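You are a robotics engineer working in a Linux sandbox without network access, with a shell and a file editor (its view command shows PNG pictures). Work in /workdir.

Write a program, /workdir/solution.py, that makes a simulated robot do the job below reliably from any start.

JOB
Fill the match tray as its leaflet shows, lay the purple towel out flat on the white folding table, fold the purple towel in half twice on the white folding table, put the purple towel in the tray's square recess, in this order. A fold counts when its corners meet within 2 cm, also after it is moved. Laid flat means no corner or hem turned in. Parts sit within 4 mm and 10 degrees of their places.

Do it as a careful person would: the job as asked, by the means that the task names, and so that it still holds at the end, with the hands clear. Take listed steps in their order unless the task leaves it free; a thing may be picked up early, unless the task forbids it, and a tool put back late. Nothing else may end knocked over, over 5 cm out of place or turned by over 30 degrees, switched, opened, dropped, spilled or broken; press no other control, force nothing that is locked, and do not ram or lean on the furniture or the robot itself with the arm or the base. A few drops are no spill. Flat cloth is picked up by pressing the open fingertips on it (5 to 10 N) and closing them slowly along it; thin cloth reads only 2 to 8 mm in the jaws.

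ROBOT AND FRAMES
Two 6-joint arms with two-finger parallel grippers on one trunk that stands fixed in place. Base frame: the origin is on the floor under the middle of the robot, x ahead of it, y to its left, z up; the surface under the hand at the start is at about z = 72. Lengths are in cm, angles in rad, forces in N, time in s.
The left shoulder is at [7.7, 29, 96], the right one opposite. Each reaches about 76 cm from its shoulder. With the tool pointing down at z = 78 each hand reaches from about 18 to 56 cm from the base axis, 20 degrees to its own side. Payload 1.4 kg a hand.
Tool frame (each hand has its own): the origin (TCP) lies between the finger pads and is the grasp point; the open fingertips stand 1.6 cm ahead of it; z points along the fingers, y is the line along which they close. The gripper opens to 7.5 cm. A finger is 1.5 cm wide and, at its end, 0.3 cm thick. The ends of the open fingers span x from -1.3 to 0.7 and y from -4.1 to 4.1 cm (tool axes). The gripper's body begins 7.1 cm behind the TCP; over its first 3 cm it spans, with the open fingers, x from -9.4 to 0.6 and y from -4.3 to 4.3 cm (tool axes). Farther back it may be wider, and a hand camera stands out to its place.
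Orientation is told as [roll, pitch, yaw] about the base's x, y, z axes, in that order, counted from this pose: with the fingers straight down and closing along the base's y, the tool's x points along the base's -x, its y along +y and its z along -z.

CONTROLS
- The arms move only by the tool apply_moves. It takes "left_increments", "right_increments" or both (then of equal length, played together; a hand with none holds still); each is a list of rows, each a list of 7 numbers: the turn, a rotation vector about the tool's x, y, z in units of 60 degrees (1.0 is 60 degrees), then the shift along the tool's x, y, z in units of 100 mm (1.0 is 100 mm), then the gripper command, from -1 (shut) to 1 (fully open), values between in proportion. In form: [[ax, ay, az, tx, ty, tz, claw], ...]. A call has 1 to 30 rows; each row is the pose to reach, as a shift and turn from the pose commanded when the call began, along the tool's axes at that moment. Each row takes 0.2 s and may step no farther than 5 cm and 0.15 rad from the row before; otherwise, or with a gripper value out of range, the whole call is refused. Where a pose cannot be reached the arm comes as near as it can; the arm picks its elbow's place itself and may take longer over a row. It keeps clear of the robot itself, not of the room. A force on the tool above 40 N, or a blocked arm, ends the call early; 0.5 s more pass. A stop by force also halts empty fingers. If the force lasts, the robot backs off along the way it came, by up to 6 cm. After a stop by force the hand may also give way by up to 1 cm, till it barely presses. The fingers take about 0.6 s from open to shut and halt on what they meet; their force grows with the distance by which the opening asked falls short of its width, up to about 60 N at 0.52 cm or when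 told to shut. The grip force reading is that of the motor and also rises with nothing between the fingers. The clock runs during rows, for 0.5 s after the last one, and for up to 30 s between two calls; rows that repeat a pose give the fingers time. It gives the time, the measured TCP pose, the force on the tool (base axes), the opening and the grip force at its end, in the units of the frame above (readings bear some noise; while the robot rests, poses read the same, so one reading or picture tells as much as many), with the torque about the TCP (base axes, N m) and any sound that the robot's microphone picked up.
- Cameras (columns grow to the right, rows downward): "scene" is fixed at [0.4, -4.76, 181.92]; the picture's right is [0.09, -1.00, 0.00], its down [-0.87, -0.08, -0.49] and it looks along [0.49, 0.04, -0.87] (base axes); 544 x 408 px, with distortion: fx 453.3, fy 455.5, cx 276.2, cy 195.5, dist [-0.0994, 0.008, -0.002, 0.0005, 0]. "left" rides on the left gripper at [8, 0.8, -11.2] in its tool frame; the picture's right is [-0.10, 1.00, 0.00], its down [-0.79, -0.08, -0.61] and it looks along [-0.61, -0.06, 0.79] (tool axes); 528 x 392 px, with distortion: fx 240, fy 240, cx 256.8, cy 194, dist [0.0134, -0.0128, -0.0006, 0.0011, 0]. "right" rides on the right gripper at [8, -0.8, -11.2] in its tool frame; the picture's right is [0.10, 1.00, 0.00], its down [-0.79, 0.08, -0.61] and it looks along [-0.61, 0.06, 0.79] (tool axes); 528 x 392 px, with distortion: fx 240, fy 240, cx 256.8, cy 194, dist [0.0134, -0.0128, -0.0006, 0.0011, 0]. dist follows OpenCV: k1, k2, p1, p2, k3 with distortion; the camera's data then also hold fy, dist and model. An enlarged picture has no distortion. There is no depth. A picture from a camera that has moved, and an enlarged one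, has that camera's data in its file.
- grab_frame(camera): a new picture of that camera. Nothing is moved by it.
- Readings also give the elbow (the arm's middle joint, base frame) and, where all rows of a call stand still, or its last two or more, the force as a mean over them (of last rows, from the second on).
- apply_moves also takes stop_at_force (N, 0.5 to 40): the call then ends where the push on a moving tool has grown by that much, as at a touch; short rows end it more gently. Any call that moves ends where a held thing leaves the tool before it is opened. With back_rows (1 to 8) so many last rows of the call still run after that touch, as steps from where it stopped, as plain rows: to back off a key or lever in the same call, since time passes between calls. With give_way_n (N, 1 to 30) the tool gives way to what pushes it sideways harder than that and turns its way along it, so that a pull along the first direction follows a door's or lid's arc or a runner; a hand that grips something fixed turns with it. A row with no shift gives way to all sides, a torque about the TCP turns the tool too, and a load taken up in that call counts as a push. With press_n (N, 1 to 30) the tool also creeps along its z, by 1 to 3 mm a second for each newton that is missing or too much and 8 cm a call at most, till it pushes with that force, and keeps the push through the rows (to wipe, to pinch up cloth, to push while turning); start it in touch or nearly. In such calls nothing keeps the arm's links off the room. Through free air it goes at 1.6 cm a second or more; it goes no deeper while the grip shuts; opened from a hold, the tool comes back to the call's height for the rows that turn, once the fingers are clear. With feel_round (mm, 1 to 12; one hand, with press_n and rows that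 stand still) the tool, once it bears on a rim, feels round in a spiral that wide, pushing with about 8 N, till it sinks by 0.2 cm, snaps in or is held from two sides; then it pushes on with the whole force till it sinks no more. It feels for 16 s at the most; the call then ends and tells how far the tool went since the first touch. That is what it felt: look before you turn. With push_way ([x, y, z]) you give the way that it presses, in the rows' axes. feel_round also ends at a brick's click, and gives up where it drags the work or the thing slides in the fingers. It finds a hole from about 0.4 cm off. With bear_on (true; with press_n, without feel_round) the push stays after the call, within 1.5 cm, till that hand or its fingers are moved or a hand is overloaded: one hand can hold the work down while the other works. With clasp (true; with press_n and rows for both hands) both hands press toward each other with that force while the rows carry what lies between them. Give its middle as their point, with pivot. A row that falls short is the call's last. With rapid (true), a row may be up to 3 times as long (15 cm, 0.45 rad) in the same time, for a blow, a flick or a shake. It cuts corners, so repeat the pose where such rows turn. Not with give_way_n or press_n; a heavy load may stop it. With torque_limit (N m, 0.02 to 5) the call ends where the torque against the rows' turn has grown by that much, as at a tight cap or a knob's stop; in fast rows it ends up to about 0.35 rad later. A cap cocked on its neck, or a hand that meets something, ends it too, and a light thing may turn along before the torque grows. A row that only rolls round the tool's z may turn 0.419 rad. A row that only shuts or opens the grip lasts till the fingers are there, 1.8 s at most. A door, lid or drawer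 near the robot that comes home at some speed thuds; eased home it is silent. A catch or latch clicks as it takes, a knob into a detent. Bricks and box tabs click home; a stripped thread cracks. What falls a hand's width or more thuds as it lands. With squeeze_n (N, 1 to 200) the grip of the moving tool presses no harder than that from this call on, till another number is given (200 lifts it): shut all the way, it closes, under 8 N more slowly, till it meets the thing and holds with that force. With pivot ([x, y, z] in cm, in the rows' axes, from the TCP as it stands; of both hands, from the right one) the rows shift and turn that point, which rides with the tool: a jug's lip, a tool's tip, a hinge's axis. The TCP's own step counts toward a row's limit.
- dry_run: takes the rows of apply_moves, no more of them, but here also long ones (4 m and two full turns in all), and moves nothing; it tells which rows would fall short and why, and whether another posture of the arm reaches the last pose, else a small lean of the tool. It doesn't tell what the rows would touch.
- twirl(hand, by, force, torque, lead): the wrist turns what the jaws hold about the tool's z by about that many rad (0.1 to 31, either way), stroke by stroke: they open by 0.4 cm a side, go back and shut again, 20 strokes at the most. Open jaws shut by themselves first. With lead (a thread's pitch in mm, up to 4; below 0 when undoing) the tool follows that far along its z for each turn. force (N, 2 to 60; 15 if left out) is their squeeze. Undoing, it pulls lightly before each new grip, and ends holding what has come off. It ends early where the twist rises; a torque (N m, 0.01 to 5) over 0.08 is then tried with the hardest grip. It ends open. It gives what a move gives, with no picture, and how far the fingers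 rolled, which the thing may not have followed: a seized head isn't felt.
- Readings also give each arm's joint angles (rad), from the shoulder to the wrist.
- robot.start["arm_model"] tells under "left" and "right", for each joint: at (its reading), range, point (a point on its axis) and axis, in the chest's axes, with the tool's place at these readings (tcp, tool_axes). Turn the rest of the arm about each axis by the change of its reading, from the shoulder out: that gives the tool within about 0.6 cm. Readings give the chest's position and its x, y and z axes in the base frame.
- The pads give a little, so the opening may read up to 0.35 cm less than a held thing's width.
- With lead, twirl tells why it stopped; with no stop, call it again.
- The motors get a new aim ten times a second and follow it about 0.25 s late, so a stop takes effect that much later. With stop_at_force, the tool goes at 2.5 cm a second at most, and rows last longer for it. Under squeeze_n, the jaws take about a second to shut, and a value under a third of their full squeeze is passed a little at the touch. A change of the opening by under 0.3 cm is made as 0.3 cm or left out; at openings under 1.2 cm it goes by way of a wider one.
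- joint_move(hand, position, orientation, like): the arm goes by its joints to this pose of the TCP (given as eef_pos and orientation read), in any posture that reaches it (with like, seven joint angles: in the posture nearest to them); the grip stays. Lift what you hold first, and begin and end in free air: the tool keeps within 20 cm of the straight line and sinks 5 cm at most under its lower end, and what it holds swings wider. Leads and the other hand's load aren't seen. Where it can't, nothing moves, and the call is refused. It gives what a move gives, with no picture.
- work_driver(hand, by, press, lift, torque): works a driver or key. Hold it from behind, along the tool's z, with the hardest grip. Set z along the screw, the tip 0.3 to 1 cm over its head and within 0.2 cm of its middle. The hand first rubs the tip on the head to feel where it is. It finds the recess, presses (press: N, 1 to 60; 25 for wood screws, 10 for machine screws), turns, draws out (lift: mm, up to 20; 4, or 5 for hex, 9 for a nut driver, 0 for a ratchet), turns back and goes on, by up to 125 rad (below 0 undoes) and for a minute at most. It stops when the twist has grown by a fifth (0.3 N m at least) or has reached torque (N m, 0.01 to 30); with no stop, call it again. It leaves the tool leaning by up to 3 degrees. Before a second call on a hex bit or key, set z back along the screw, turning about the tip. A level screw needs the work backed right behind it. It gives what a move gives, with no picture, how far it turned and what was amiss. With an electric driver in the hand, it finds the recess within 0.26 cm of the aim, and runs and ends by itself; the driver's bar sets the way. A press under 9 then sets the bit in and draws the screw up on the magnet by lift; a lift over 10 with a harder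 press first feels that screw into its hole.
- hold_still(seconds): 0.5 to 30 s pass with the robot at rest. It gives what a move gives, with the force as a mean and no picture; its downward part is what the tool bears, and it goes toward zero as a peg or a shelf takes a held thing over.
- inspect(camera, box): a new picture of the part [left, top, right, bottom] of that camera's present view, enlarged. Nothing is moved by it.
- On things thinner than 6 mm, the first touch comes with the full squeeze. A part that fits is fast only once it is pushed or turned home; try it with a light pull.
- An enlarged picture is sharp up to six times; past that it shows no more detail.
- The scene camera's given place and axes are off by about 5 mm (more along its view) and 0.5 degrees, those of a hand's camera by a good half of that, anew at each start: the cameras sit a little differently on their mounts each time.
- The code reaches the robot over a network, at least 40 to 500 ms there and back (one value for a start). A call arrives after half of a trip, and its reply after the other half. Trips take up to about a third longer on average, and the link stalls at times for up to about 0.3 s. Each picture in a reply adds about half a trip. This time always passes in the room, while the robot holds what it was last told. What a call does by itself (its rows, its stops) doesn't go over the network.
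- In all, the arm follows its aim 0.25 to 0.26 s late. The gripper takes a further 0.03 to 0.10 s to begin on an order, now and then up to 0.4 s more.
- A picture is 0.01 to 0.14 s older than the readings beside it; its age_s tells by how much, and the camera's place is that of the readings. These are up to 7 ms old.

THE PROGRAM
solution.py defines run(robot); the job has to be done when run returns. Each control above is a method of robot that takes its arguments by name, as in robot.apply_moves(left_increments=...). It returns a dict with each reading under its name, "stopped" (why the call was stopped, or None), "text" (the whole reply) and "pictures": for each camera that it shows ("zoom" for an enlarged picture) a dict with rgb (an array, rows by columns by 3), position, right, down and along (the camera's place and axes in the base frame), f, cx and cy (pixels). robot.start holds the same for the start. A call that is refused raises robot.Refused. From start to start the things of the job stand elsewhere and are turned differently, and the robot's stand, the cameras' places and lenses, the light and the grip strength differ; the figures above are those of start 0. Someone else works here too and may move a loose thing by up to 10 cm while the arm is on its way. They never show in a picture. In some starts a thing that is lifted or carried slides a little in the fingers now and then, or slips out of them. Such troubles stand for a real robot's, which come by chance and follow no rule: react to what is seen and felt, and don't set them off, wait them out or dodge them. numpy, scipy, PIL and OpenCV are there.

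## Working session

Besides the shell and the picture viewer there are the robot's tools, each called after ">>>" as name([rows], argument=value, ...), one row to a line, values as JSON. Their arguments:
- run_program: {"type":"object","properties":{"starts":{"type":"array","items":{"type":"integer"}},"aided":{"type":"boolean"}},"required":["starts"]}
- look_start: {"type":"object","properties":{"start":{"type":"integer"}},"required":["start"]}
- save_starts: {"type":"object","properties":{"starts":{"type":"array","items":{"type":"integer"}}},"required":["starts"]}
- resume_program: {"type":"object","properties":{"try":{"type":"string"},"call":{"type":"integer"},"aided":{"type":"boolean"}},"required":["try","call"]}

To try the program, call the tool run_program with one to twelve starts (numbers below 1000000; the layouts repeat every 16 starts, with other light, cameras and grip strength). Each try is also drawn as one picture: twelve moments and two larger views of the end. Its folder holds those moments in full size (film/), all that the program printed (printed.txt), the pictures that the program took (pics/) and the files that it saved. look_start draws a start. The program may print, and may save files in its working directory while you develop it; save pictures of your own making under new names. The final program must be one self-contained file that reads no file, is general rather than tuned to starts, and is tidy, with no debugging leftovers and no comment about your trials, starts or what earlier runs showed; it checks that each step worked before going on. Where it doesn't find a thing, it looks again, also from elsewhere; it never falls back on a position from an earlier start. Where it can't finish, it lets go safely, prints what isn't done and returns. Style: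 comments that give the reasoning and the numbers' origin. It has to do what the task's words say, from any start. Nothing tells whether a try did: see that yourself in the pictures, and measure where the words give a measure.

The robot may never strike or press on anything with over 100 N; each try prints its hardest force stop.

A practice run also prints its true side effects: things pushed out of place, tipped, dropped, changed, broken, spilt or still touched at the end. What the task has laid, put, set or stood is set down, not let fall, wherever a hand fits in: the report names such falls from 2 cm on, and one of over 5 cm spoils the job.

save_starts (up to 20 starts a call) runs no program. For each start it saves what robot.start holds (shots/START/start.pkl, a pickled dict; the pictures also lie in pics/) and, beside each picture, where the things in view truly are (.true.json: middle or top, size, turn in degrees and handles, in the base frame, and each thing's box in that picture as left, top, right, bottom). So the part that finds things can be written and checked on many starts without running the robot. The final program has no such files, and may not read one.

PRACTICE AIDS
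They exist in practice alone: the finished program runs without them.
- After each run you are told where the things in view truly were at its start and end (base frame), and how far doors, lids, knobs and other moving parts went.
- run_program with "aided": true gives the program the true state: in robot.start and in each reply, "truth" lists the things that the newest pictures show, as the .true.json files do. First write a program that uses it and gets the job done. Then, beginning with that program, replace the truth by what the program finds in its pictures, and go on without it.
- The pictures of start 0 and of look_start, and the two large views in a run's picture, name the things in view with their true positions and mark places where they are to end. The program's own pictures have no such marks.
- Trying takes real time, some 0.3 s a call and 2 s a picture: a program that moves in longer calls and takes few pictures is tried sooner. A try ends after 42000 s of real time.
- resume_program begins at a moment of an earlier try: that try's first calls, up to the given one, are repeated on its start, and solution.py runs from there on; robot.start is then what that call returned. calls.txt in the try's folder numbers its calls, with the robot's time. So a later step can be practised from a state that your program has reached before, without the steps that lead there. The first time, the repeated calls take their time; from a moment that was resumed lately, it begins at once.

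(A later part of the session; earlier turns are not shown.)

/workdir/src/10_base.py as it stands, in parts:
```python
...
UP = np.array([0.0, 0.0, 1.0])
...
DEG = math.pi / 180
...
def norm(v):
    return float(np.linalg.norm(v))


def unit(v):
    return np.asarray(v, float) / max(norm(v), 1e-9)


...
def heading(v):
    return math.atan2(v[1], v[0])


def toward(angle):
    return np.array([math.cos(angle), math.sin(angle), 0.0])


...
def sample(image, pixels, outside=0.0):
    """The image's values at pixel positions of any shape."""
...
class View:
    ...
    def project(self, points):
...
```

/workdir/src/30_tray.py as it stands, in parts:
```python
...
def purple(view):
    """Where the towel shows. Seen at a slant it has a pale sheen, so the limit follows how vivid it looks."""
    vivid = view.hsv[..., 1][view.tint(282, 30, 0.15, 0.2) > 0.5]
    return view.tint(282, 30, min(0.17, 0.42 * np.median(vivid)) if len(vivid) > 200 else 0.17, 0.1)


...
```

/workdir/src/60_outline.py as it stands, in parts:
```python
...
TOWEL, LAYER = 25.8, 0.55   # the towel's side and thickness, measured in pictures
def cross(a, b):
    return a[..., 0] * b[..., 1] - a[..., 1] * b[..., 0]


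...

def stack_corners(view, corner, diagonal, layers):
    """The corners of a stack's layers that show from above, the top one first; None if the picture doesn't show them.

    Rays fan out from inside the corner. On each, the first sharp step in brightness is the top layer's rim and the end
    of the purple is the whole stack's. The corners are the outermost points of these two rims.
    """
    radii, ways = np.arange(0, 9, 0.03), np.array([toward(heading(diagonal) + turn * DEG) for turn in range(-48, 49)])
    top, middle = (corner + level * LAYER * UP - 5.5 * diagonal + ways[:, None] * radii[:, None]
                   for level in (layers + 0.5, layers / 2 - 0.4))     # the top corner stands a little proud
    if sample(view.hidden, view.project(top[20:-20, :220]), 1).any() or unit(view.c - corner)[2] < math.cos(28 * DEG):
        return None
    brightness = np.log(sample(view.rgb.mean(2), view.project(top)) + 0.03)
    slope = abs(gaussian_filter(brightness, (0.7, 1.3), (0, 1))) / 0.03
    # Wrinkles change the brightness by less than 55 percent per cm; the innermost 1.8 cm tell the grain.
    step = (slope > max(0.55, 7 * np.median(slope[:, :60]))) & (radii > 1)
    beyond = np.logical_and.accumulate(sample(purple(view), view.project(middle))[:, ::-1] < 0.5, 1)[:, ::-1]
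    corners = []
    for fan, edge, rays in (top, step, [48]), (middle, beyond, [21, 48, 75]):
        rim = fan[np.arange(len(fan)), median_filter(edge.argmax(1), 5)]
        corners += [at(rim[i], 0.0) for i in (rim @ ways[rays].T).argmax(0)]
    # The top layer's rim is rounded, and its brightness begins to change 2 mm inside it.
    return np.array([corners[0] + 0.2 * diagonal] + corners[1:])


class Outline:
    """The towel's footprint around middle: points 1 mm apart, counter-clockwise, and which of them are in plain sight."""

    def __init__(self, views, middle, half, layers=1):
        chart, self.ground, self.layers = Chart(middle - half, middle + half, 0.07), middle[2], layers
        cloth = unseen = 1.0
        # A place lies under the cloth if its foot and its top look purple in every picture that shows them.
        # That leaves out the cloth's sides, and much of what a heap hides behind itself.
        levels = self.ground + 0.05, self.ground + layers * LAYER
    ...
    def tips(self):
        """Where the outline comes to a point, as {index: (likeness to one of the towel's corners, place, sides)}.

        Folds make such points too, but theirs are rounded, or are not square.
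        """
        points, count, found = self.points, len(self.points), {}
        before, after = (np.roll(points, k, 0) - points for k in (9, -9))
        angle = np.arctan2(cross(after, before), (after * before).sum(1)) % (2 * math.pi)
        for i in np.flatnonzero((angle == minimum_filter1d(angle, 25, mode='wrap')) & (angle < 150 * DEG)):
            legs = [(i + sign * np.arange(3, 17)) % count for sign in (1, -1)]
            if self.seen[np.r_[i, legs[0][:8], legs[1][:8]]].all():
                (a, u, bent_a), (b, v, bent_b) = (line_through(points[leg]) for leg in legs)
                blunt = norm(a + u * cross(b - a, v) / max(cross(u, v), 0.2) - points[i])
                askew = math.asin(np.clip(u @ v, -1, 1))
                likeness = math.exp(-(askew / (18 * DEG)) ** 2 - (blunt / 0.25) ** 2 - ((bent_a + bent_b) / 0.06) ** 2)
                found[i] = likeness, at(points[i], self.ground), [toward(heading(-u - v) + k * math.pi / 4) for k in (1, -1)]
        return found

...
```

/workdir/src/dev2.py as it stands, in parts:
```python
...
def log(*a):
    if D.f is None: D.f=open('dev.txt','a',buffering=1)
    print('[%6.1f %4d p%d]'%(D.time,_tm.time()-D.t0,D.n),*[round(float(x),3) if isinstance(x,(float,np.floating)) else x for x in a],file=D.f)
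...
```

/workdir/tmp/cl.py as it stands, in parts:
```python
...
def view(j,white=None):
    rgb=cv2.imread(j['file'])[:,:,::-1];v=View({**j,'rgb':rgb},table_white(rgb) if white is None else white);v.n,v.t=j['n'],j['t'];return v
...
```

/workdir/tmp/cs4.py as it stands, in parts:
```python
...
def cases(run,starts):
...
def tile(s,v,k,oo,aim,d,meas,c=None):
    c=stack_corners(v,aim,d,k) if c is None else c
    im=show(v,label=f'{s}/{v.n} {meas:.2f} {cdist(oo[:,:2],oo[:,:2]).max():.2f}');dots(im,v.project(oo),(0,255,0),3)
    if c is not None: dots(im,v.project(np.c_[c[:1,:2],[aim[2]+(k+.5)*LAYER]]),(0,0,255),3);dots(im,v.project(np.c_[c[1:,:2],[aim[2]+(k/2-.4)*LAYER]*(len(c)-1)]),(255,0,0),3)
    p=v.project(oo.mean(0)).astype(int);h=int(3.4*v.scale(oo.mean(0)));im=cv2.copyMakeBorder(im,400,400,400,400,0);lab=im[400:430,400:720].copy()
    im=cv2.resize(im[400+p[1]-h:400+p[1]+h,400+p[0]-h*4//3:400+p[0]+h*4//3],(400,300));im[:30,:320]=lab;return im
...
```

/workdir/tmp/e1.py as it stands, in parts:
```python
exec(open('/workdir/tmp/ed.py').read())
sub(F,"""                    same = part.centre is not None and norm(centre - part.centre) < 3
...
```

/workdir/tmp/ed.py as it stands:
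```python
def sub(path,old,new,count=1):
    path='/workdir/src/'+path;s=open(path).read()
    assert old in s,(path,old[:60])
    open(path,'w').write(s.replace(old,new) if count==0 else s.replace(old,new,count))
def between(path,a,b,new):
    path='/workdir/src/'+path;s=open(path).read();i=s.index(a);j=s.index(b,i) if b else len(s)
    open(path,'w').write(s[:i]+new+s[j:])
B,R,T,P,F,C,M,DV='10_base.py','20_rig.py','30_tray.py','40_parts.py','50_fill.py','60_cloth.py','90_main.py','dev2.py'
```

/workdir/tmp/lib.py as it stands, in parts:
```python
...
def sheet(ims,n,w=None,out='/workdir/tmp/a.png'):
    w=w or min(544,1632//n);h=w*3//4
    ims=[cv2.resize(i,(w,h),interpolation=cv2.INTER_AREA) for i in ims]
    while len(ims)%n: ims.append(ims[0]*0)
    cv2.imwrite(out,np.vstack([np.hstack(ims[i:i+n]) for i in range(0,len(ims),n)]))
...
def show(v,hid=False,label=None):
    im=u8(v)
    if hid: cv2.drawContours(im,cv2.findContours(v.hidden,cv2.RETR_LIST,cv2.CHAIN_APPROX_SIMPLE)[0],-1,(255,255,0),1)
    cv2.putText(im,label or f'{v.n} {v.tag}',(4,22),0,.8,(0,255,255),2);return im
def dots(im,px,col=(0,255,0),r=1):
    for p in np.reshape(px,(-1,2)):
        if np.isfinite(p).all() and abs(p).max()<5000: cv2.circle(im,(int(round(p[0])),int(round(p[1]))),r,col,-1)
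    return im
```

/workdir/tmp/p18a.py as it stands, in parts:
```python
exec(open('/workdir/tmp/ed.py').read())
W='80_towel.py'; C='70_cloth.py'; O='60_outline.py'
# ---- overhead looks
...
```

```bash
cd /workdir; cat > tmp/a9.py <<'E'
exec(open('/workdir/tmp/cs4.py').read().split("if __name__")[0])
def rims(view, corner, diagonal, layers, thr=.55):
    radii, ways = np.arange(0, 9, 0.03), np.array([toward(heading(diagonal) + turn * DEG) for turn in range(-48, 49)])
    top, middle = (corner + level * LAYER * UP - 5.5 * diagonal + ways[:, None] * radii[:, None] for level in (layers + 0.5, layers / 2 - 0.4))
    brightness = np.log(sample(view.rgb.mean(2), view.project(top)) + 0.03)
    slope = abs(gaussian_filter(brightness, (0.7, 1.3), (0, 1))) / 0.03
    step = (slope > max(thr, 7 * np.median(slope[:, :60]))) & (radii > 1)
    off=[np.logical_and.accumulate(sample(purple(view), view.project(f))[:, ::-1] < 0.5, 1)[:, ::-1] for f in (top,middle)]
    return [fan[np.arange(len(fan)), median_filter(edge.argmax(1), 5)] for fan,edge in((top,step|off[0]),(middle,off[1]))],np.median(slope[:,:60]),slope
C=list(cases(46,(148,149,150,152,154,157,158,159,160)));ims=[]
for c in C:
    if (c[0],c[1].n) in ((158,108),(150,95),(148,96),(148,122),(158,117),(158,126),(154,84),(152,91),(159,97),(157,92),(154,93),(152,100)):
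        s,v,k,oo,aim,d,meas=c;(t,m),g,sl=rims(v,aim,d,k);im=show(v,label=f'{s}/{v.n} {g:.3f}')
        dots(im,v.project(t),(0,0,255),2);dots(im,v.project(m),(255,0,0),1);ims.append(im)
sheet(ims,3)
E
python3 tmp/a9.py
```

```text
(no output)
```

View /workdir/tmp/a.png

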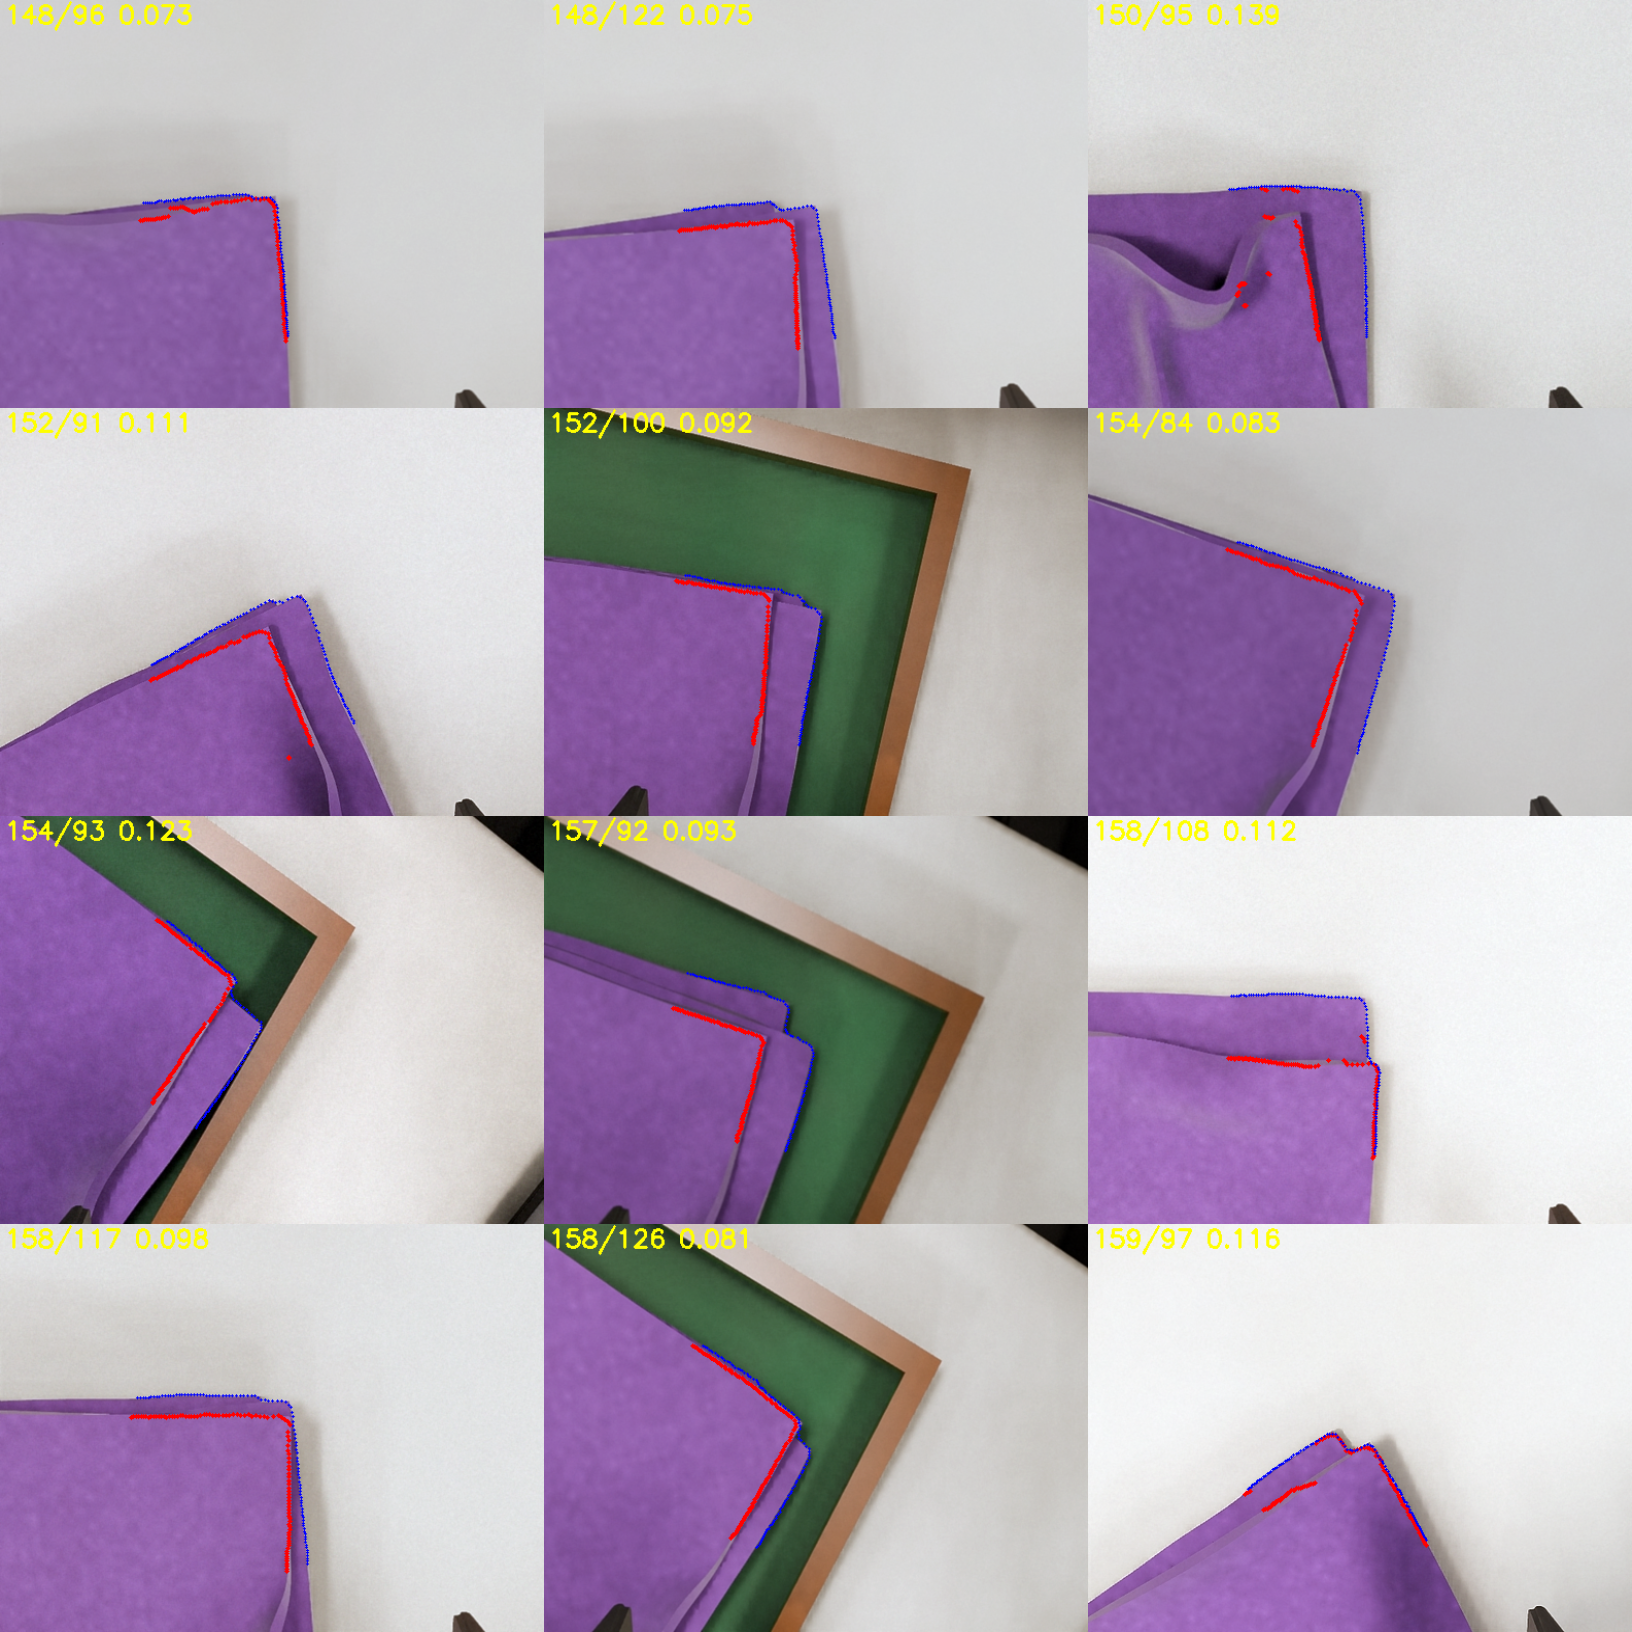

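```bash
cd /workdir; grep -h "across, aims = left" runs/043_start129/solution.py runs/044_start12/solution.py runs/046_start149/solution.py; grep -h "^SHEAR" runs/04[346]_start{129,12,149}/solution.py 2>/dev/null; python3 tmp/f3.py > tmp/f3.txt; cat > tmp/mc.py <<'E'
import numpy as np,re
np.set_printoptions(precision=2,suppress=True,linewidth=200)
rows=[]
for l in open('/workdir/tmp/f3.txt'):
    v=[np.array([float(x) for x in m.split()]) for m in re.findall(r'\[([^\]]*)\]',l)];rows.append((int(l[:3]),float(l.split('yaw')[1].split()[0]),*v))
run,yaw,R,L,c0,c1,d,CD,BA,Am=[np.array(x) for x in zip(*rows)]
def fit(y,names,*X):
    A=np.c_[tuple([run==r for r in(43,44,46)]+list(X))].astype(float);k=np.linalg.lstsq(A,y,rcond=None)[0];print(names,k,'sd %.2f'%((y-A@k).std()*np.sqrt(len(y)/(len(y)-A.shape[1]))))
fit(d[:,0],'dx');fit(d[:,0],'dx R.x L.x',R[:,0],L[:,0]);fit(d[:,0],'dx minR minL',np.minimum(R[:,0],0),np.minimum(L[:,0],0));fit(d[:,0],'dx yaw',yaw,np.minimum(R[:,0],0))
fit(d[:,1],'dy');fit(d[:,1],'dy L.y R.y',L[:,1],R[:,1]);fit(d[:,1],'dy L.y yaw',L[:,1],yaw);fit(d[:,1],'dy L.y c0 c1',L[:,1],c0[:,1],c1[:,1])
fit(CD[:,0],'cx',R[:,0]);fit(CD[:,1],'cy',R[:,1]);fit(CD[:,1],'cy dy',R[:,1],d[:,1]);fit(CD[:,0],'cx dx',R[:,0],d[:,0])
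E
python3 tmp/mc.py
```

```text
            across, aims = left, {arm: 1.35 * left + 0.3 * ahead}
            across, aims = left, {arm: 0.9 * left + 0.4 * ahead}
            across, aims = left, {arm: 0.95 * left + 0.5 * ahead}
SHEAR = 0.6
SHEAR = 0.6
SHEAR = 0.75
dx [0.55 0.17 0.54] sd 0.45
dx R.x L.x [ 0.55  0.1   0.47 -0.28 -0.09] sd 0.45
dx minR minL [ 0.39 -0.02  0.34 -0.49  0.19] sd 0.46
dx yaw [ 0.22 -0.26  0.13 -0.03 -0.56] sd 0.43
dy [ 0.4  -0.62  0.03] sd 0.53
dy L.y R.y [ 0.03 -1.06 -0.44  0.56  0.43] sd 0.46
dy L.y yaw [ 0.14 -0.98 -0.24  0.58 -0.04] sd 0.41
dy L.y c0 c1 [ 0.35 -0.44  0.17  0.55 -1.07  0.15] sd 0.45
cx [0.12 0.19 0.1  0.91] sd 0.25
cy [ 1.38  1.68  1.49 -0.62] sd 0.34
cy dy [ 1.45  1.38  1.4  -0.54 -0.35] sd 0.29
cx dx [ 0.25  0.21  0.22  0.83 -0.27] sd 0.23
```

```bash
cd /workdir; cat > tmp/mc2.py <<'E'
import numpy as np
rs=np.random.RandomState(0);N=200000;n=lambda s:rs.randn(N)*s;V=lambda a,b:np.c_[a,b];nm=lambda v:np.hypot(*v.T)
def spread(*P): return np.max([nm(a-b) for a in P for b in P],0)
for s,m0,ax,ay in ((.6,0,.35,.3),(.45,0,.35,.25),(.45,-.15,.3,.25),(.3,-.15,.3,.15),(.75,-.15,.35,.35),(.6,-.2,.3,.3),(.6,-.2,.3,.5),(.6,-.2,.3,.1)):
    m=m0+n(.42);sx=.8*s+n(.28);sy=sx+.2*s+n(.22);g=1+n(.4)+(rs.rand(N)<.08)*1.8
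    L=V(m+sx,sy-g/2);R=V(m-sx,sy+g/2);Z=np.zeros((N,2))
    eD=V(n(.25),n(.3));d0=V(ax+.05-.28*(R[:,0]+.3)+n(.36),ay-1.08+.56*L[:,1]+.3*(R[:,1]-1)+n(.35));d=d0+eD
    C=d0+V(.9*R[:,0]+.13+n(.15),1.47-.6*R[:,1]+n(.2))
    Dp=d+V(-.15+n(.12),.6+n(.13));Cp=C+V(.35+n(.25),1+n(.27));Bp=L+V(.25+n(.2),.85+n(.22))
    fin=spread(Z,Dp,Cp,Bp);ok=(fin<2)&(nm(L)<2)&(nm(R)<2)&(spread(Z,d,C,L)<2)
    Lm,Rm=L+V(n(.2),n(.25)),R+V(n(.18),n(.18))
    b=nm(Lm+(.25,.85));c=nm(V(.9*Rm[:,0]+.63,1.87-.6*Rm[:,1]));g1=np.maximum(np.maximum(b,c),np.maximum(nm(Lm),nm(Rm)))
    out='s %.2f m %.2f aim %.2f %.2f: all %.2f |'%(s,m0,ax,ay,ok.mean())
    for t in(1.6,1.75,1.9): out+=' g1<%.2f pass %.2f ok %.2f marg %.2f;'%(t,(g1<t).mean(),ok[g1<t].mean(),ok[abs(g1-t)<.04].mean())
    print(out)
    if s==.6 and m0==-.2 and ay==.3:
        A=g1<1.8;eA=V(n(.2),n(.2));Am=eA;Dm=d+V(n(.12),n(.12));Cm=C+V(n(.12),n(.12))
        g2=spread(Am,Am+Lm+(.25,.85),Dm+(-.15,.6),Cm+(.35,1))
        A2=Dp-(Dm+(-.15,.6)-Am);g3=spread(A2,A2+Lm+(.25,.85),Dp+V(n(.1),n(.1)),Cp+V(n(.1),n(.1)))
        for t in(1.7,1.85,2,2.15): print('   g2<',t,'pass %.2f ok %.2f marg %.2f'%((g2<t)[A].mean(),ok[A&(g2<t)].mean(),ok[A&(abs(g2-t)<.04)].mean()))
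        A&=g2<1.9
        for t in(1.7,1.85,2,2.15): print('   g3<',t,'pass %.2f ok %.2f marg %.2f'%((g3<t)[A].mean(),ok[A&(g3<t)].mean(),ok[A&(abs(g3-t)<.04)].mean()))
E
python3 tmp/mc2.py
```

```text
s 0.60 m 0.00 aim 0.35 0.30: all 0.61 | g1<1.60 pass 0.41 ok 0.78 marg 0.73; g1<1.75 pass 0.59 ok 0.76 marg 0.67; g1<1.90 pass 0.72 ok 0.73 marg 0.58;
s 0.45 m 0.00 aim 0.35 0.25: all 0.64 | g1<1.60 pass 0.46 ok 0.77 marg 0.72; g1<1.75 pass 0.65 ok 0.75 marg 0.65; g1<1.90 pass 0.79 ok 0.72 marg 0.56;
s 0.45 m -0.15 aim 0.30 0.25: all 0.66 | g1<1.60 pass 0.48 ok 0.78 marg 0.72; g1<1.75 pass 0.67 ok 0.76 marg 0.67; g1<1.90 pass 0.80 ok 0.74 marg 0.59;
s 0.30 m -0.15 aim 0.30 0.15: all 0.64 | g1<1.60 pass 0.47 ok 0.75 marg 0.70; g1<1.75 pass 0.68 ok 0.73 marg 0.62; g1<1.90 pass 0.82 ok 0.70 marg 0.54;
s 0.75 m -0.15 aim 0.35 0.35: all 0.55 | g1<1.60 pass 0.34 ok 0.78 marg 0.75; g1<1.75 pass 0.49 ok 0.77 marg 0.70; g1<1.90 pass 0.62 ok 0.74 marg 0.60;
s 0.60 m -0.20 aim 0.30 0.30: all 0.63 | g1<1.60 pass 0.42 ok 0.79 marg 0.74; g1<1.75 pass 0.60 ok 0.77 marg 0.69; g1<1.90 pass 0.73 ok 0.75 marg 0.60;
   g2< 1.7 pass 0.52 ok 0.92 marg 0.82
   g2< 1.85 pass 0.68 ok 0.89 marg 0.71
   g2< 2 pass 0.80 ok 0.85 marg 0.59
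   g2< 2.15 pass 0.88 ok 0.82 marg 0.47
   g3< 1.7 pass 0.62 ok 0.96 marg 0.91
   g3< 1.85 pass 0.79 ok 0.94 marg 0.85
   g3< 2 pass 0.89 ok 0.93 marg 0.70
   g3< 2.15 pass 0.95 ok 0.91 marg 0.46
s 0.60 m -0.20 aim 0.30 0.50: all 0.61 | g1<1.60 pass 0.43 ok 0.77 marg 0.73; g1<1.75 pass 0.60 ok 0.75 marg 0.69; g1<1.90 pass 0.73 ok 0.74 marg 0.60;
s 0.60 m -0.20 aim 0.30 0.10: all 0.60 | g1<1.60 pass 0.42 ok 0.76 marg 0.71; g1<1.75 pass 0.60 ok 0.74 marg 0.68; g1<1.90 pass 0.73 ok 0.72 marg 0.58;
```

```bash
cd /workdir; head -20 src/10_base.py; cat > tmp/e2.py <<'E'
exec(open('/workdir/tmp/ed.py').read());O='60_outline.py'
between(O,"def stack_corners","class Outline",'''def stack_corners(view, corner, diagonal, layers):
    """The corners of a stack's layers that show from above, the top one first; None if the picture doesn't show them.

    Rays fan out from inside the corner. On each, the first sharp step in brightness is the top layer's rim and the end
    of the purple is the whole stack's.
    """
    radii, ways = np.arange(0, 9, 0.03), np.array([toward(heading(diagonal) + turn * DEG) for turn in range(-48, 49)])
    fans = [corner + level * LAYER * UP - 5.5 * diagonal + ways[:, None] * radii[:, None]
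            for level in (layers + 0.5, layers / 2 - 0.4)]      # the top corner stands a little proud
    if sample(view.hidden, view.project(fans[0][20:-20, :220]), 1).any() or unit(view.c - corner)[2] < math.cos(28 * DEG):
        return None
    brightness = np.log(sample(view.rgb.mean(2), view.project(fans[0])) + 0.03)
    slope = abs(gaussian_filter(brightness, (0.7, 1.3), (0, 1))) / 0.03
    ends = [np.logical_and.accumulate(sample(purple(view), view.project(fan))[:, ::-1] < 0.5, 1)[:, ::-1] for fan in fans]
    # Wrinkles change the brightness by less than 55 percent per cm; the innermost 1.8 cm tell the grain.
    ends[0] |= (slope > max(0.55, 7 * np.median(slope[:, :60]))) & (radii > 1)
    top, outer = (fan[np.arange(len(fan)), median_filter(end.argmax(1), 3)] * [1, 1, 0] for fan, end in zip(fans, ends))
    # A ray that misses a faint step runs on too far. Unlike a corner, its end has other ends lying behind it.
    offsets = top[:, None] - top
    behind = (offsets @ diagonal < 2.5) & (abs(cross(offsets, diagonal)) < 0.55 * offsets @ diagonal - 0.1)
    # The top layer's rim is rounded, and its brightness begins to change 2 mm inside it.
    first = top[(top @ diagonal - 0.2 * behind.sum(1)).argmax()] + 0.2 * diagonal
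    # A lower corner that juts out by only 1.5 mm bulges the stack's rim by 0.6 mm, three times the pictures' grain.
    chords = outer[8:] - outer[:-8]
    bulge = cross(outer[4:-4] - outer[:-8], chords) / np.linalg.norm(chords, axis=1)
    return np.r_[[first], outer[4:-4][(bulge == maximum_filter1d(bulge, 7)) & (bulge > 0.06)]]


''')
sub(B,"minimum_filter1d","maximum_filter1d, minimum_filter1d")
E
python3 tmp/e2.py; grep -n ndimage src/10_base.py; cat > tmp/a10.py <<'E'
exec(open('/workdir/tmp/cs4.py').read().split("if __name__")[0])
C=list(cases(46,(148,149,150,152,154,157,158,159,160)));E=[]
for c in C:
    s,v,k,oo,aim,d,meas=c;r=stack_corners(v,aim,d,k)
    if k==2:
        st=max(r[0]-r,key=norm)[:2];tr=(oo[0]-oo[1])[:2];print(s,v.n,'L' if d[1]>0 else 'R',len(r),st,tr,'err',st-tr,'%.2f %.2f'%(cdist(r,r).max(),norm(tr)));E.append([d[1]>0,*(st-tr)])
E=np.array(E)
for k in(0,1): print(k,E[E[:,0]==k,1:].mean(0),E[E[:,0]==k,1:].std(0))
sheet([tile(*c) for c in C if c[2]==2],6,270)
sheet([tile(*c) for c in C if c[2]==4],5,320,'/workdir/tmp/b.png')
E
python3 tmp/a10.py
```

```text
"""Fill the match tray, lay the towel flat, fold it twice and put it in the tray's recess.

Lengths are in cm and angles in rad, in the base frame. The program first calibrates both arms and all three
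cameras on the empty tray. After that it finds every thing afresh before it touches it, and looks at the result
of every step.
"""
import copy
import functools
import heapq
import itertools
import math

import cv2
import numpy as np
from scipy.ndimage import gaussian_filter, gaussian_filter1d, median_filter, minimum_filter1d
from scipy.optimize import least_squares
from scipy.spatial.distance import cdist
from scipy.spatial.transform import Rotation

TABLE = 72.0                        # height of the table top, as the task gives it
15:from scipy.ndimage import gaussian_filter, gaussian_filter1d, median_filter, maximum_filter1d, minimum_filter1d
148 80 L 3 [0.19 0.55] [0.3 0.4] err [-0.11  0.15] 0.71 0.50
148 81 R 3 [-1.61  1.16] [-1.5  1.3] err [-0.11 -0.14] 1.99 1.98
148 96 L 3 [0.31 0.95] [0.3 0.8] err [0.01 0.15] 1.00 0.85
148 97 R 3 [-1.53  1.51] [-1.3  1.6] err [-0.23 -0.09] 2.15 2.06
148 112 L 3 [0.45 0.6 ] [0.6 0.6] err [-0.15  0.  ] 0.92 0.85
148 113 R 3 [-0.38  0.95] [-0.3  1.1] err [-0.08 -0.15] 1.27 1.14
149 84 L 2 [-0.    0.16] [0.2 0. ] err [-0.2   0.16] 0.16 0.20
149 85 R 2 [-0.04  0.9 ] [0.2 0.9] err [-0.24  0.  ] 0.90 0.92
150 95 L 2 [-0.73 -2.58] [ 0.2 -2. ] err [-0.93 -0.58] 2.68 2.01
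150 96 R 3 [-0.05  1.31] [0.1 1.4] err [-0.15 -0.09] 1.59 1.40
152 82 L 2 [0.   0.15] [-0.2  0. ] err [0.2  0.15] 0.15 0.20
152 83 R 3 [-0.71  1.27] [-0.5  1.4] err [-0.21 -0.13] 1.59 1.49
154 75 L 3 [0.67 0.16] [0.9 0.1] err [-0.23  0.06] 0.79 0.91
154 76 R 3 [-0.05  0.72] [0.2 0.8] err [-0.25 -0.08] 0.96 0.82
157 74 L 2 [0.02 0.15] [0.  0.1] err [0.02 0.05] 0.15 0.10
157 75 R 3 [ 0.46 -0.46] [-0.5  0.9] err [ 0.96 -1.36] 1.07 1.03
158 86 L 3 [1.45 0.48] [1.6 0.3] err [-0.15  0.18] 1.77 1.63
158 87 R 3 [-0.6   0.69] [-0.4  0.8] err [-0.2  -0.11] 1.03 0.89
158 108 L 3 [1.81 0.25] [2.  0.1] err [-0.19  0.15] 2.09 2.00
158 109 R 3 [-0.41  1.42] [-0.3  1.6] err [-0.11 -0.18] 1.73 1.63
159 81 L 3 [-0.65 -0.42] [0.8 0.6] err [-1.45 -1.02] 1.06 1.00
159 82 R 3 [-0.65  1.33] [-0.6  1.4] err [-0.05 -0.07] 1.73 1.52
159 97 L 3 [0.74 1.03] [0.8 0.9] err [-0.06  0.13] 1.35 1.20
159 98 R 3 [-0.82  0.75] [-0.8  0.9] err [-0.02 -0.15] 1.14 1.20
159 113 L 3 [0.23 0.69] [0.3 0.6] err [-0.07  0.09] 0.88 0.67
159 114 R 3 [-0.86  0.7 ] [-0.8  0.8] err [-0.06 -0.1 ] 1.22 1.13
159 129 L 2 [0.03 0.13] [-0.4  0. ] err [0.43 0.13] 0.14 0.40
159 130 R 3 [-1.44  0.48] [-1.4  0.5] err [-0.04 -0.02] 1.59 1.49
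160 109 L 2 [ 0.4 -0. ] [ 0.4 -0.2] err [0.  0.2] 0.40 0.45
160 110 R 3 [-1.12  2.58] [-0.9  2.6] err [-0.22 -0.02] 2.97 2.75
160 127 L 2 [-0.06  0.09] [-0.2  0.3] err [ 0.14 -0.21] 0.11 0.36
160 128 R 3 [-0.76  0.84] [-0.7  1. ] err [-0.06 -0.16] 1.13 1.22
0 [-0.07 -0.18] [0.28 0.31]
1 [-0.17 -0.01] [0.43 0.32]
```

View /workdir/tmp/a.png

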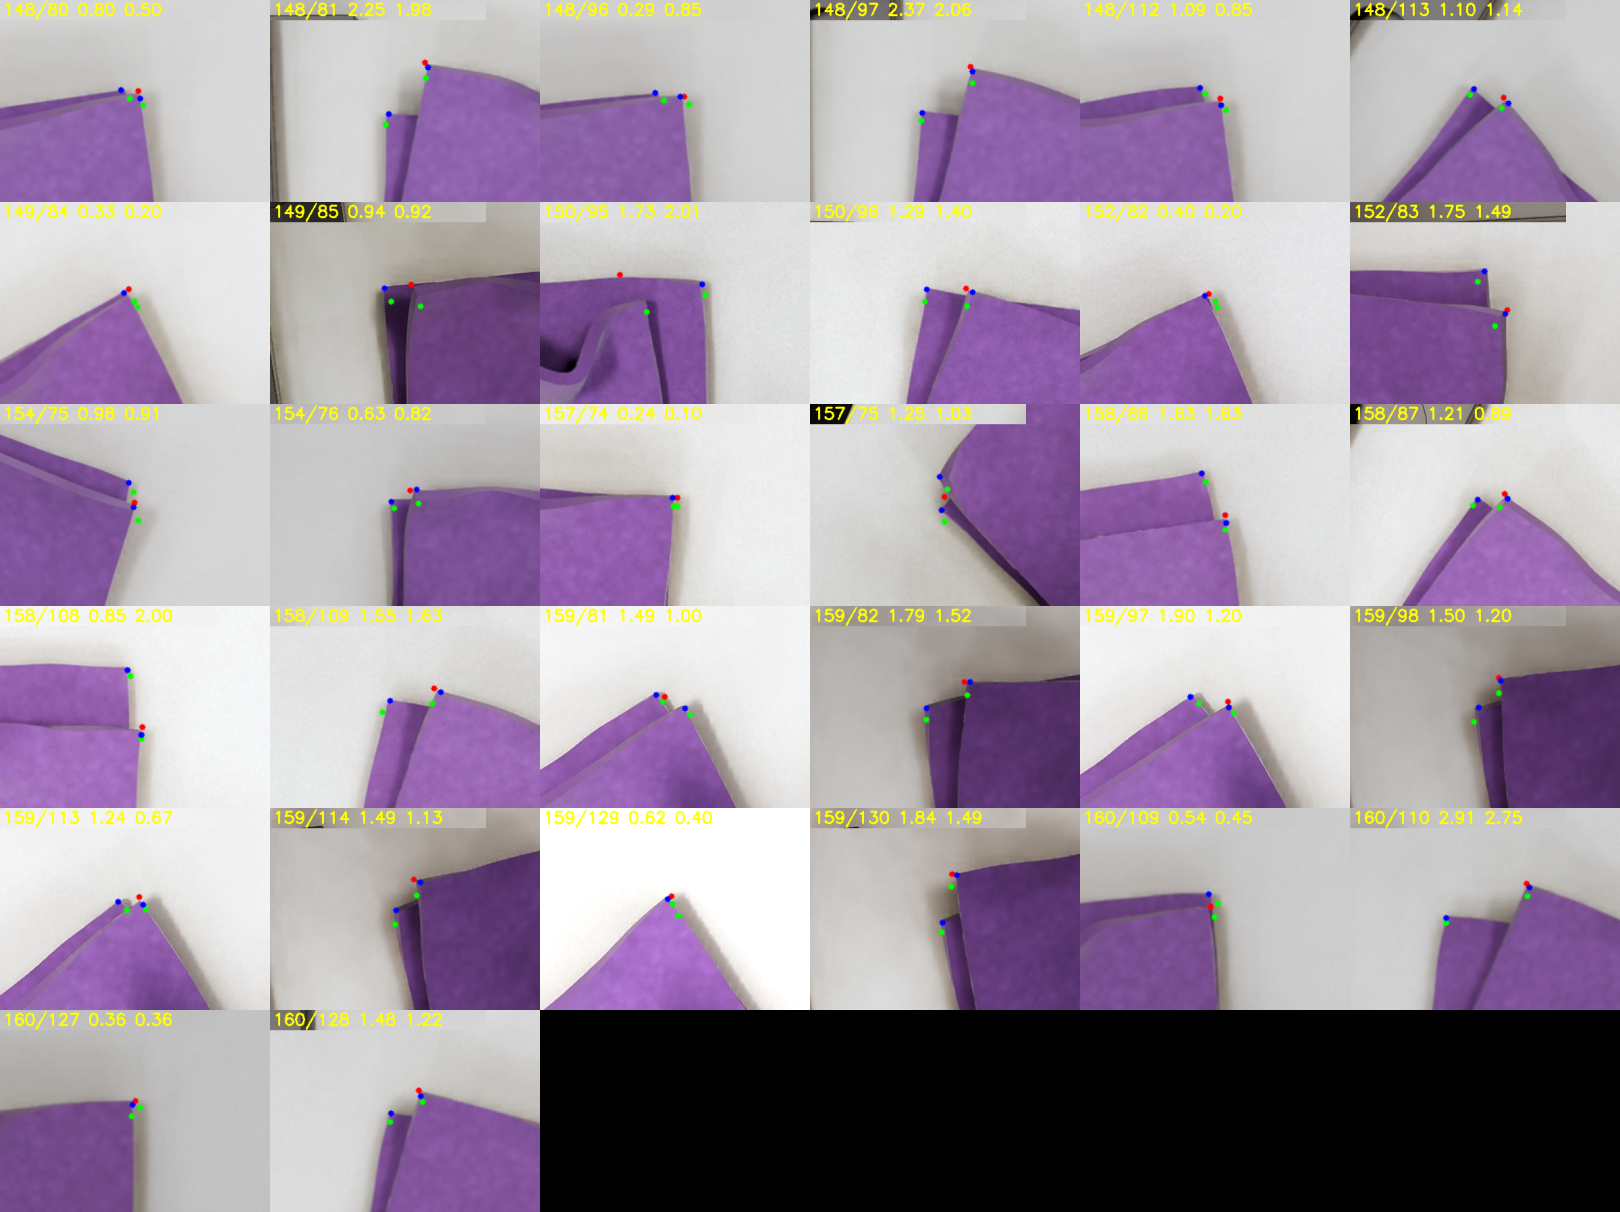

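View /workdir/tmp/b.png

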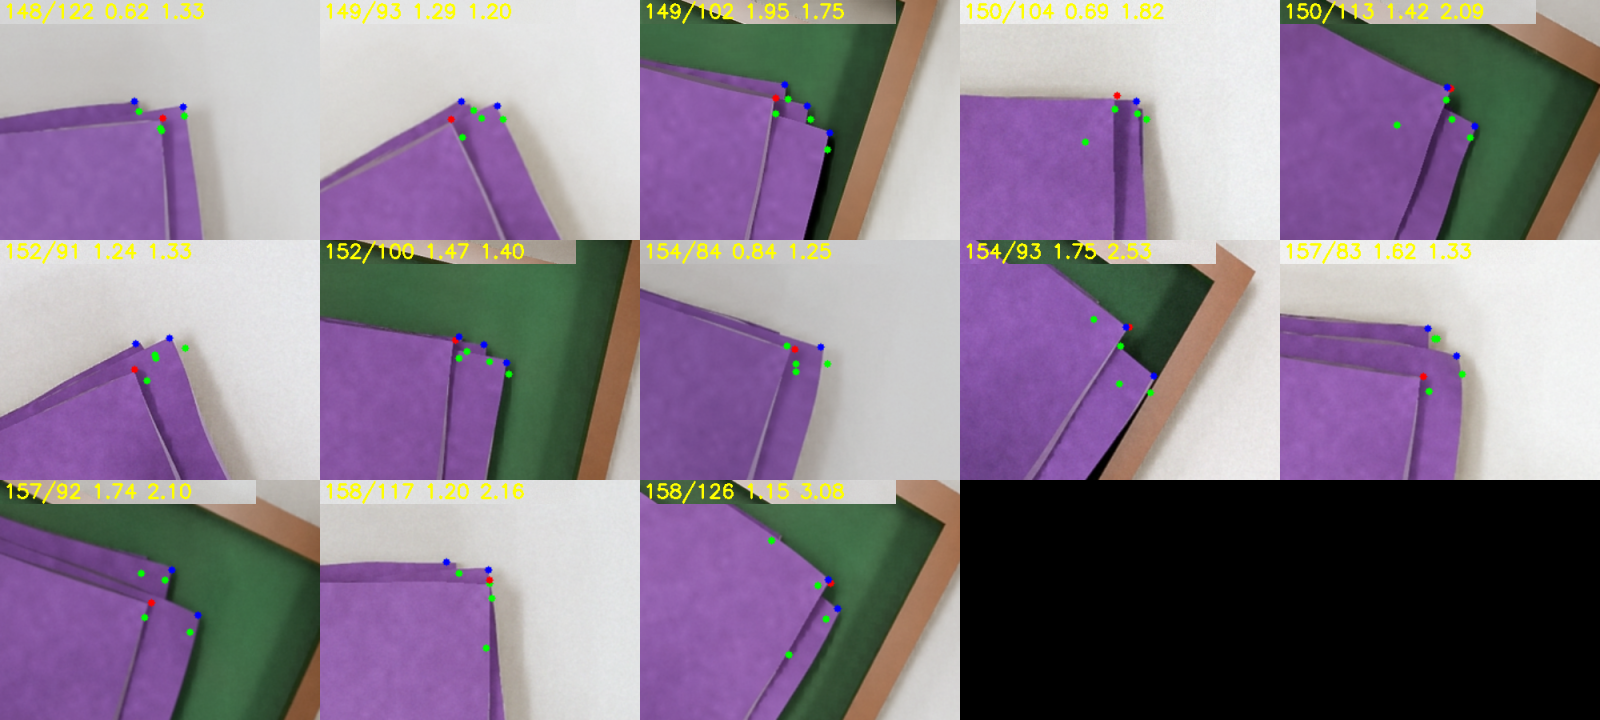

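```bash
cd /workdir; for s in 144 148 150 160; do echo == $s; grep -B7 -m2 "spread RAISED\|fold RAISED" runs/046_start$s/dev.txt | cut -c1-210 | head -17; done; sed -n 14,80p tmp/hooks.py | cut -c1-200
```

```text
== 144
[ 538.8 2348 p76]        pinch l inner 2.52 z 0.22 outer -0.81 z 0.25 gap 3.38 F [-0.8  0.1 11.1]
[ 538.8 2348 p76]        pinch r inner 2.69 z 0.15 outer -0.58 z 0.14 gap 3.27 F [-2.4 -3.5 14.6]
[ 541.3 2412 p76]        pinch l inner 2.00 z 0.26 outer 1.54 z 0.28 gap 0.46 F [-2.02  1.21  9.65]
[ 541.3 2412 p76]        pinch r inner 2.20 z 0.22 outer 1.77 z 0.22 gap 0.43 F [-2.27 -1.93  9.11]
[ 541.3 2412 p76] pinch [('left', (-112, 18), 'gap', 0.46, 'tip', array([39.59, 25.16, 72.27]), 'bite', array([-0.55, -5.67,  0.  ])), ('right', (68, 31), 'gap', 0.43, 'tip', array([33.43, 11.82, 72.22]), 'bite
[ 542.9 2447 p76] follow 4 [('l', array([39.64, 24.96, 76.04]), 'off', array([-0.13, -0.09, -0.08]), 0.43), ('r', array([33.68, 12.03, 76.13]), 'off', array([0.05, 0.28, 0.  ]), 0.43)]
[ 547.1 2541 p76] follow RAISED Mishap()
[ 547.1 2541 p76] spread RAISED Mishap()
== 148
[ 462.6 1870 p63] found_by right [44.59 -0.61 72.  ] [-0.79  0.34  0.  ] to true [0.5  0.47 1.6 ]
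[ 465.1 1883 p63]        pinch r inner 3.31 z 1.60 outer -0.65 z 1.60 gap 3.96 F [-1.  -1.   0.9]
[ 466.6 1892 p63]        pinch r inner 3.50 z 0.79 outer -0.46 z 0.77 gap 3.96 F [ 0.4  0.3 -0.5]
[ 468.4 1904 p63]        pinch r inner 2.97 z -0.19 outer -0.99 z -0.14 gap 3.96 F [0.6 0.4 7.8]
[ 471.4 1925 p63]        pinch r inner 2.58 z -0.21 outer 2.38 z -0.21 gap 0.20 F [-1.57 -2.75  7.71]
[ 471.4 1925 p63] pinch [('left', (-115, 10), 'gap', 0.46, 'tip', array([52.59, 19.62, 72.3 ]), 'bite', array([-3.83, -1.59,  0.  ])), ('right', (-28, 18), 'gap', 0.2, 'tip', array([44.86,  1.97, 71.79]), 'bite
[ 473.4 1939 p63] follow RAISED Mishap()
[ 473.4 1939 p63] spread RAISED Mishap()
== 150
[ 437.0 1745 p74] plan_spread [(2, array([65.41, 10.52])), (2, array([52.89, -0.62]))] None
[ 437.0 1746 p74] plan_spread [(2, array([65.41, 10.52])), (2, array([52.89, -0.62]))] None
[ 437.0 1746 p74] plan_spread [(2, array([65.6 , 10.33])), (2, array([53.32, -0.88]))] None
[ 437.0 1747 p74] plan_spread [(2, array([65.41, 10.52])), (2, array([52.89, -0.62]))] ['cost', 4.0, 'way', np.float64(-1.0), [('left', (-12, 41), (37, 10)), ('right', (69, 36), (-233, 41))]]
[ 454.2 1786 p75] found_by left [65.41 10.52 72.  ] [0.62 0.04 0.  ] to true [-0.73  0.24  0.8 ]
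[ 454.2 1787 p76] found_by right [52.89 -0.62 72.  ] None to true None
[ 454.2 1787 p76] pinch RAISED Mishap()
[ 454.2 1787 p76] spread RAISED Mishap()
== 160
[ 772.0 4463 p117]    outline area 647 seen 1.00 miss 9.00 wavy 9.00 (array([25.36, 25.69]), array([25.12, 25.72])) err [0.54 0.19 0.47 0.27]
[ 772.0 4463 p117] see folds 0 True [np.float64(0.55), np.float64(0.55), np.float64(0.53), np.float64(0.47)] 
      TRUE open 1.0 top 73.2 [[28.4, 3.6, 72.3], [54.1, 2.1, 72.3], [56.7, 26.8, 72.3], [31.1, 28.7, 72.5]] maxH 36.59 max3 36.59
[ 772.0 4464 p117] transfer True 
[ 782.3 4493 p117] PLAY STOP fell short [('left', array([54.66, 26.77, 87.33]), array([54.63, 26.24, 86.43])), ('right', array([56.01, -1.43, 87.23]), array([55.95, -0.5 , 87.64]))]
[ 782.3 4493 p117] approach RAISED Mishap()
[ 782.3 4493 p117] pinch RAISED Mishap()
[ 782.3 4493 p117] fold RAISED Mishap()
--
[ 885.6 5380 p136]    outline area 149 seen 1.00 miss 9.00 wavy 9.00 (array([13.08, 11.98]), array([13.44, 10.7 ])) err [15.45 12.45  0.42 10.76]
[ 885.6 5380 p136] see folds 2 True [np.float64(0.22), np.float64(0.19), np.float64(0.17), np.float64(0.13)] 
      TRUE open 0.27 top 76.0 [[32.3, 29.2, 74.4], [31.7, 30.2, 73.1], [31.1, 29.4, 72.8], [31.3, 29.0, 72.3]] maxH 1.26 max3 2.33
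[ 885.6 5382 p136] plan_spread [(2, array([42.81, 17.52])), (1, array([44.64, 30.23]))] ['cost', 4.7, 'way', np.float64(1.0), [('left', (-86, 41), (-88, 41)), ('right', (84, 41), (82, 41))]]
[ 900.1 5425 p137] found_by left [44.64 30.23 72.  ] None to true None
[ 900.1 5427 p138] found_by right [42.81 17.52 72.  ] [0.22 0.24 0.  ] to true [-10.73  11.43   2.4 ]
[ 900.1 5427 p138] pinch RAISED Mishap()
[ 900.1 5427 p138] spread RAISED Mishap()
Outline.oblong=_ob
spy(Towel,'see',lambda r,s:['folds',s.folds,bool(r[0]),[round(h[0],2) for h in sorted(r[1],reverse=True)[:4]],'\n      TRUE',*corners_line()])
spy(Towel,'find_site',lambda r,s:[r.middle,heading(r.ahead)/DEG])
spy(Towel,'plan_spread',lambda r,s,h:[[(len(g.sides),g.point[:2]) for g in h],r and ['cost',round(float(r[0]),1),'way',r[5][0].round(1),[(a.side,tilt_of(r[1][a]),tilt_of(r[2][a])) for a in r[1]]]])
spy(Grasp,'found_by',lambda r,s,rig,arm:[arm.side,s.point,r and r.point-s.point,'to true',r and (lambda d:d[np.linalg.norm(d[:,:2],axis=1).argmin()])(own()-r.point)])
spy(G,'pinch',lambda r,rig,g,ax:[[(a.side,tilt_of(ax[a]),'gap',round(a.gap,2),'tip',tip_of(a),'bite',r[a]) for a in r]])
spy(G,'follow',lambda r,rig,curve,rows,start=0,end=1.:[rows,[(a.side[0],tip_of(a),'off',tip_of(a)-s[0],round(a.gap,2)) for a,s in curve(end).items()]])
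spy(Towel,'fold');spy(Towel,'put_down');spy(Towel,'spread');spy(G,'review')
spy(Towel,'see_packet',lambda r,s:[r[1],'END',s.table.tray.local(own()).round(1).tolist(),spread4(),'top',tw().get('top_z'),'\n     CORNERS',*corners_line()])
_move2=Rig.move
def _m2(self,paths,*a,**k):
    r=_move2(self,paths,*a,**k);f=_sys._getframe(1)
    if f.f_code.co_name in('pinch','release'):
        for arm in paths:
            g=f.f_locals['grasps'][arm];R=f.f_locals['axes'][arm];p,Q,_=arm.pose
            fi=g.finger(R,arm.gap);fo=fi*[1,-1,1];i,o=p+Q@fi-g.point,p+Q@fo-g.point
            log('      ',f.f_code.co_name,arm.side[0],'inner %.2f z %.2f outer %.2f z %.2f gap %.2f'%(i@g.inward,i[2],o@g.inward,o[2],arm.gap),'F',arm.force)
    return r
Rig.move=_m2
_follow=follow
def follow(rig,curve,rows,start=0.,end=1.):
    _follow(rig,curve,rows,start,end)
    who=_sys._getframe(1).f_code.co_name
    if SHOTS and (who=='stow' or who=='fold' and rows==7 or who=='unfold' and rows==4):
        D.tag=who+' %d'%rows
        arms=list(curve(0))
        if who!='spread': [rig.look(a,[tip_of(a)],8) for a in arms]
        if who!='fold' and rows>10: rig.look(None,[tip_of(a)-8*UP for a in arms],20)
        D.tag='';log('   own',own().tolist(),spread4())
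SHOTS=True
def packet():
    """corner offsets in the packet's frame (x toward the fold-1 crease, y away from the fold-2 crease), top to bottom"""
    o=own();m=o.mean(0);d=unit((np.array(tw()['centre'])-m)*[1,1,0]);A=rot([0,0,heading(d)+math.pi/4])
    p=(o[np.argsort(-o[:,2])]-[0,0,72.3])@A
    return 'PACKET '+' '.join('[%.1f %.1f %.1f]'%tuple(q-p[-1]*[1,1,0]) for q in p)+' '+spread4()
spy(G,'transfer',lambda r,t,s,e,route,*a,**k:[bool(r),getattr(route,'args',[''])[0]] if _sys._getframe(2).f_code.co_name!='plan_spread' else [][0])
spy(Towel,'plan_stow',lambda r,s,a,f:[tilt_of(r[2]),tilt_of(r[3]),'end',s.table.tray.local(r[1].point)])
spy(G,'scoop',lambda r,rig,a,g,R:['gap',round(a.gap,2),'tip',tip_of(a),'F',a.force])
spy(G,'approach',lambda r,rig,stops:[][0])
def closeups(self,tag,hand=True):
    """pictures for developing the corner check"""
    rig,table=self.rig,self.table
    rig.park(*self.hands,clear=square_about(self.middle,16))
    o=own();spots=[o[o[:,1].argmax()]]+([o[o[:,1].argmin()]] if self.folds==1 else [])
    for p in spots: D.tag=tag+' scene';rig.look(None,[p],5)
    if hand:
        D.tag=tag+' hand';arm=rig.arms['left' if tag!='stowed' else 'right']
        pose=table.lookout(arm,at(o.mean(0),TABLE),28)
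        if pose:
            rig.go(arm,*pose,OPEN)
            for p in spots: rig.look(arm,[p],5)
    D.tag='';log('closeups',tag,'CORNERS',*corners_line())
CLOSE=True
```

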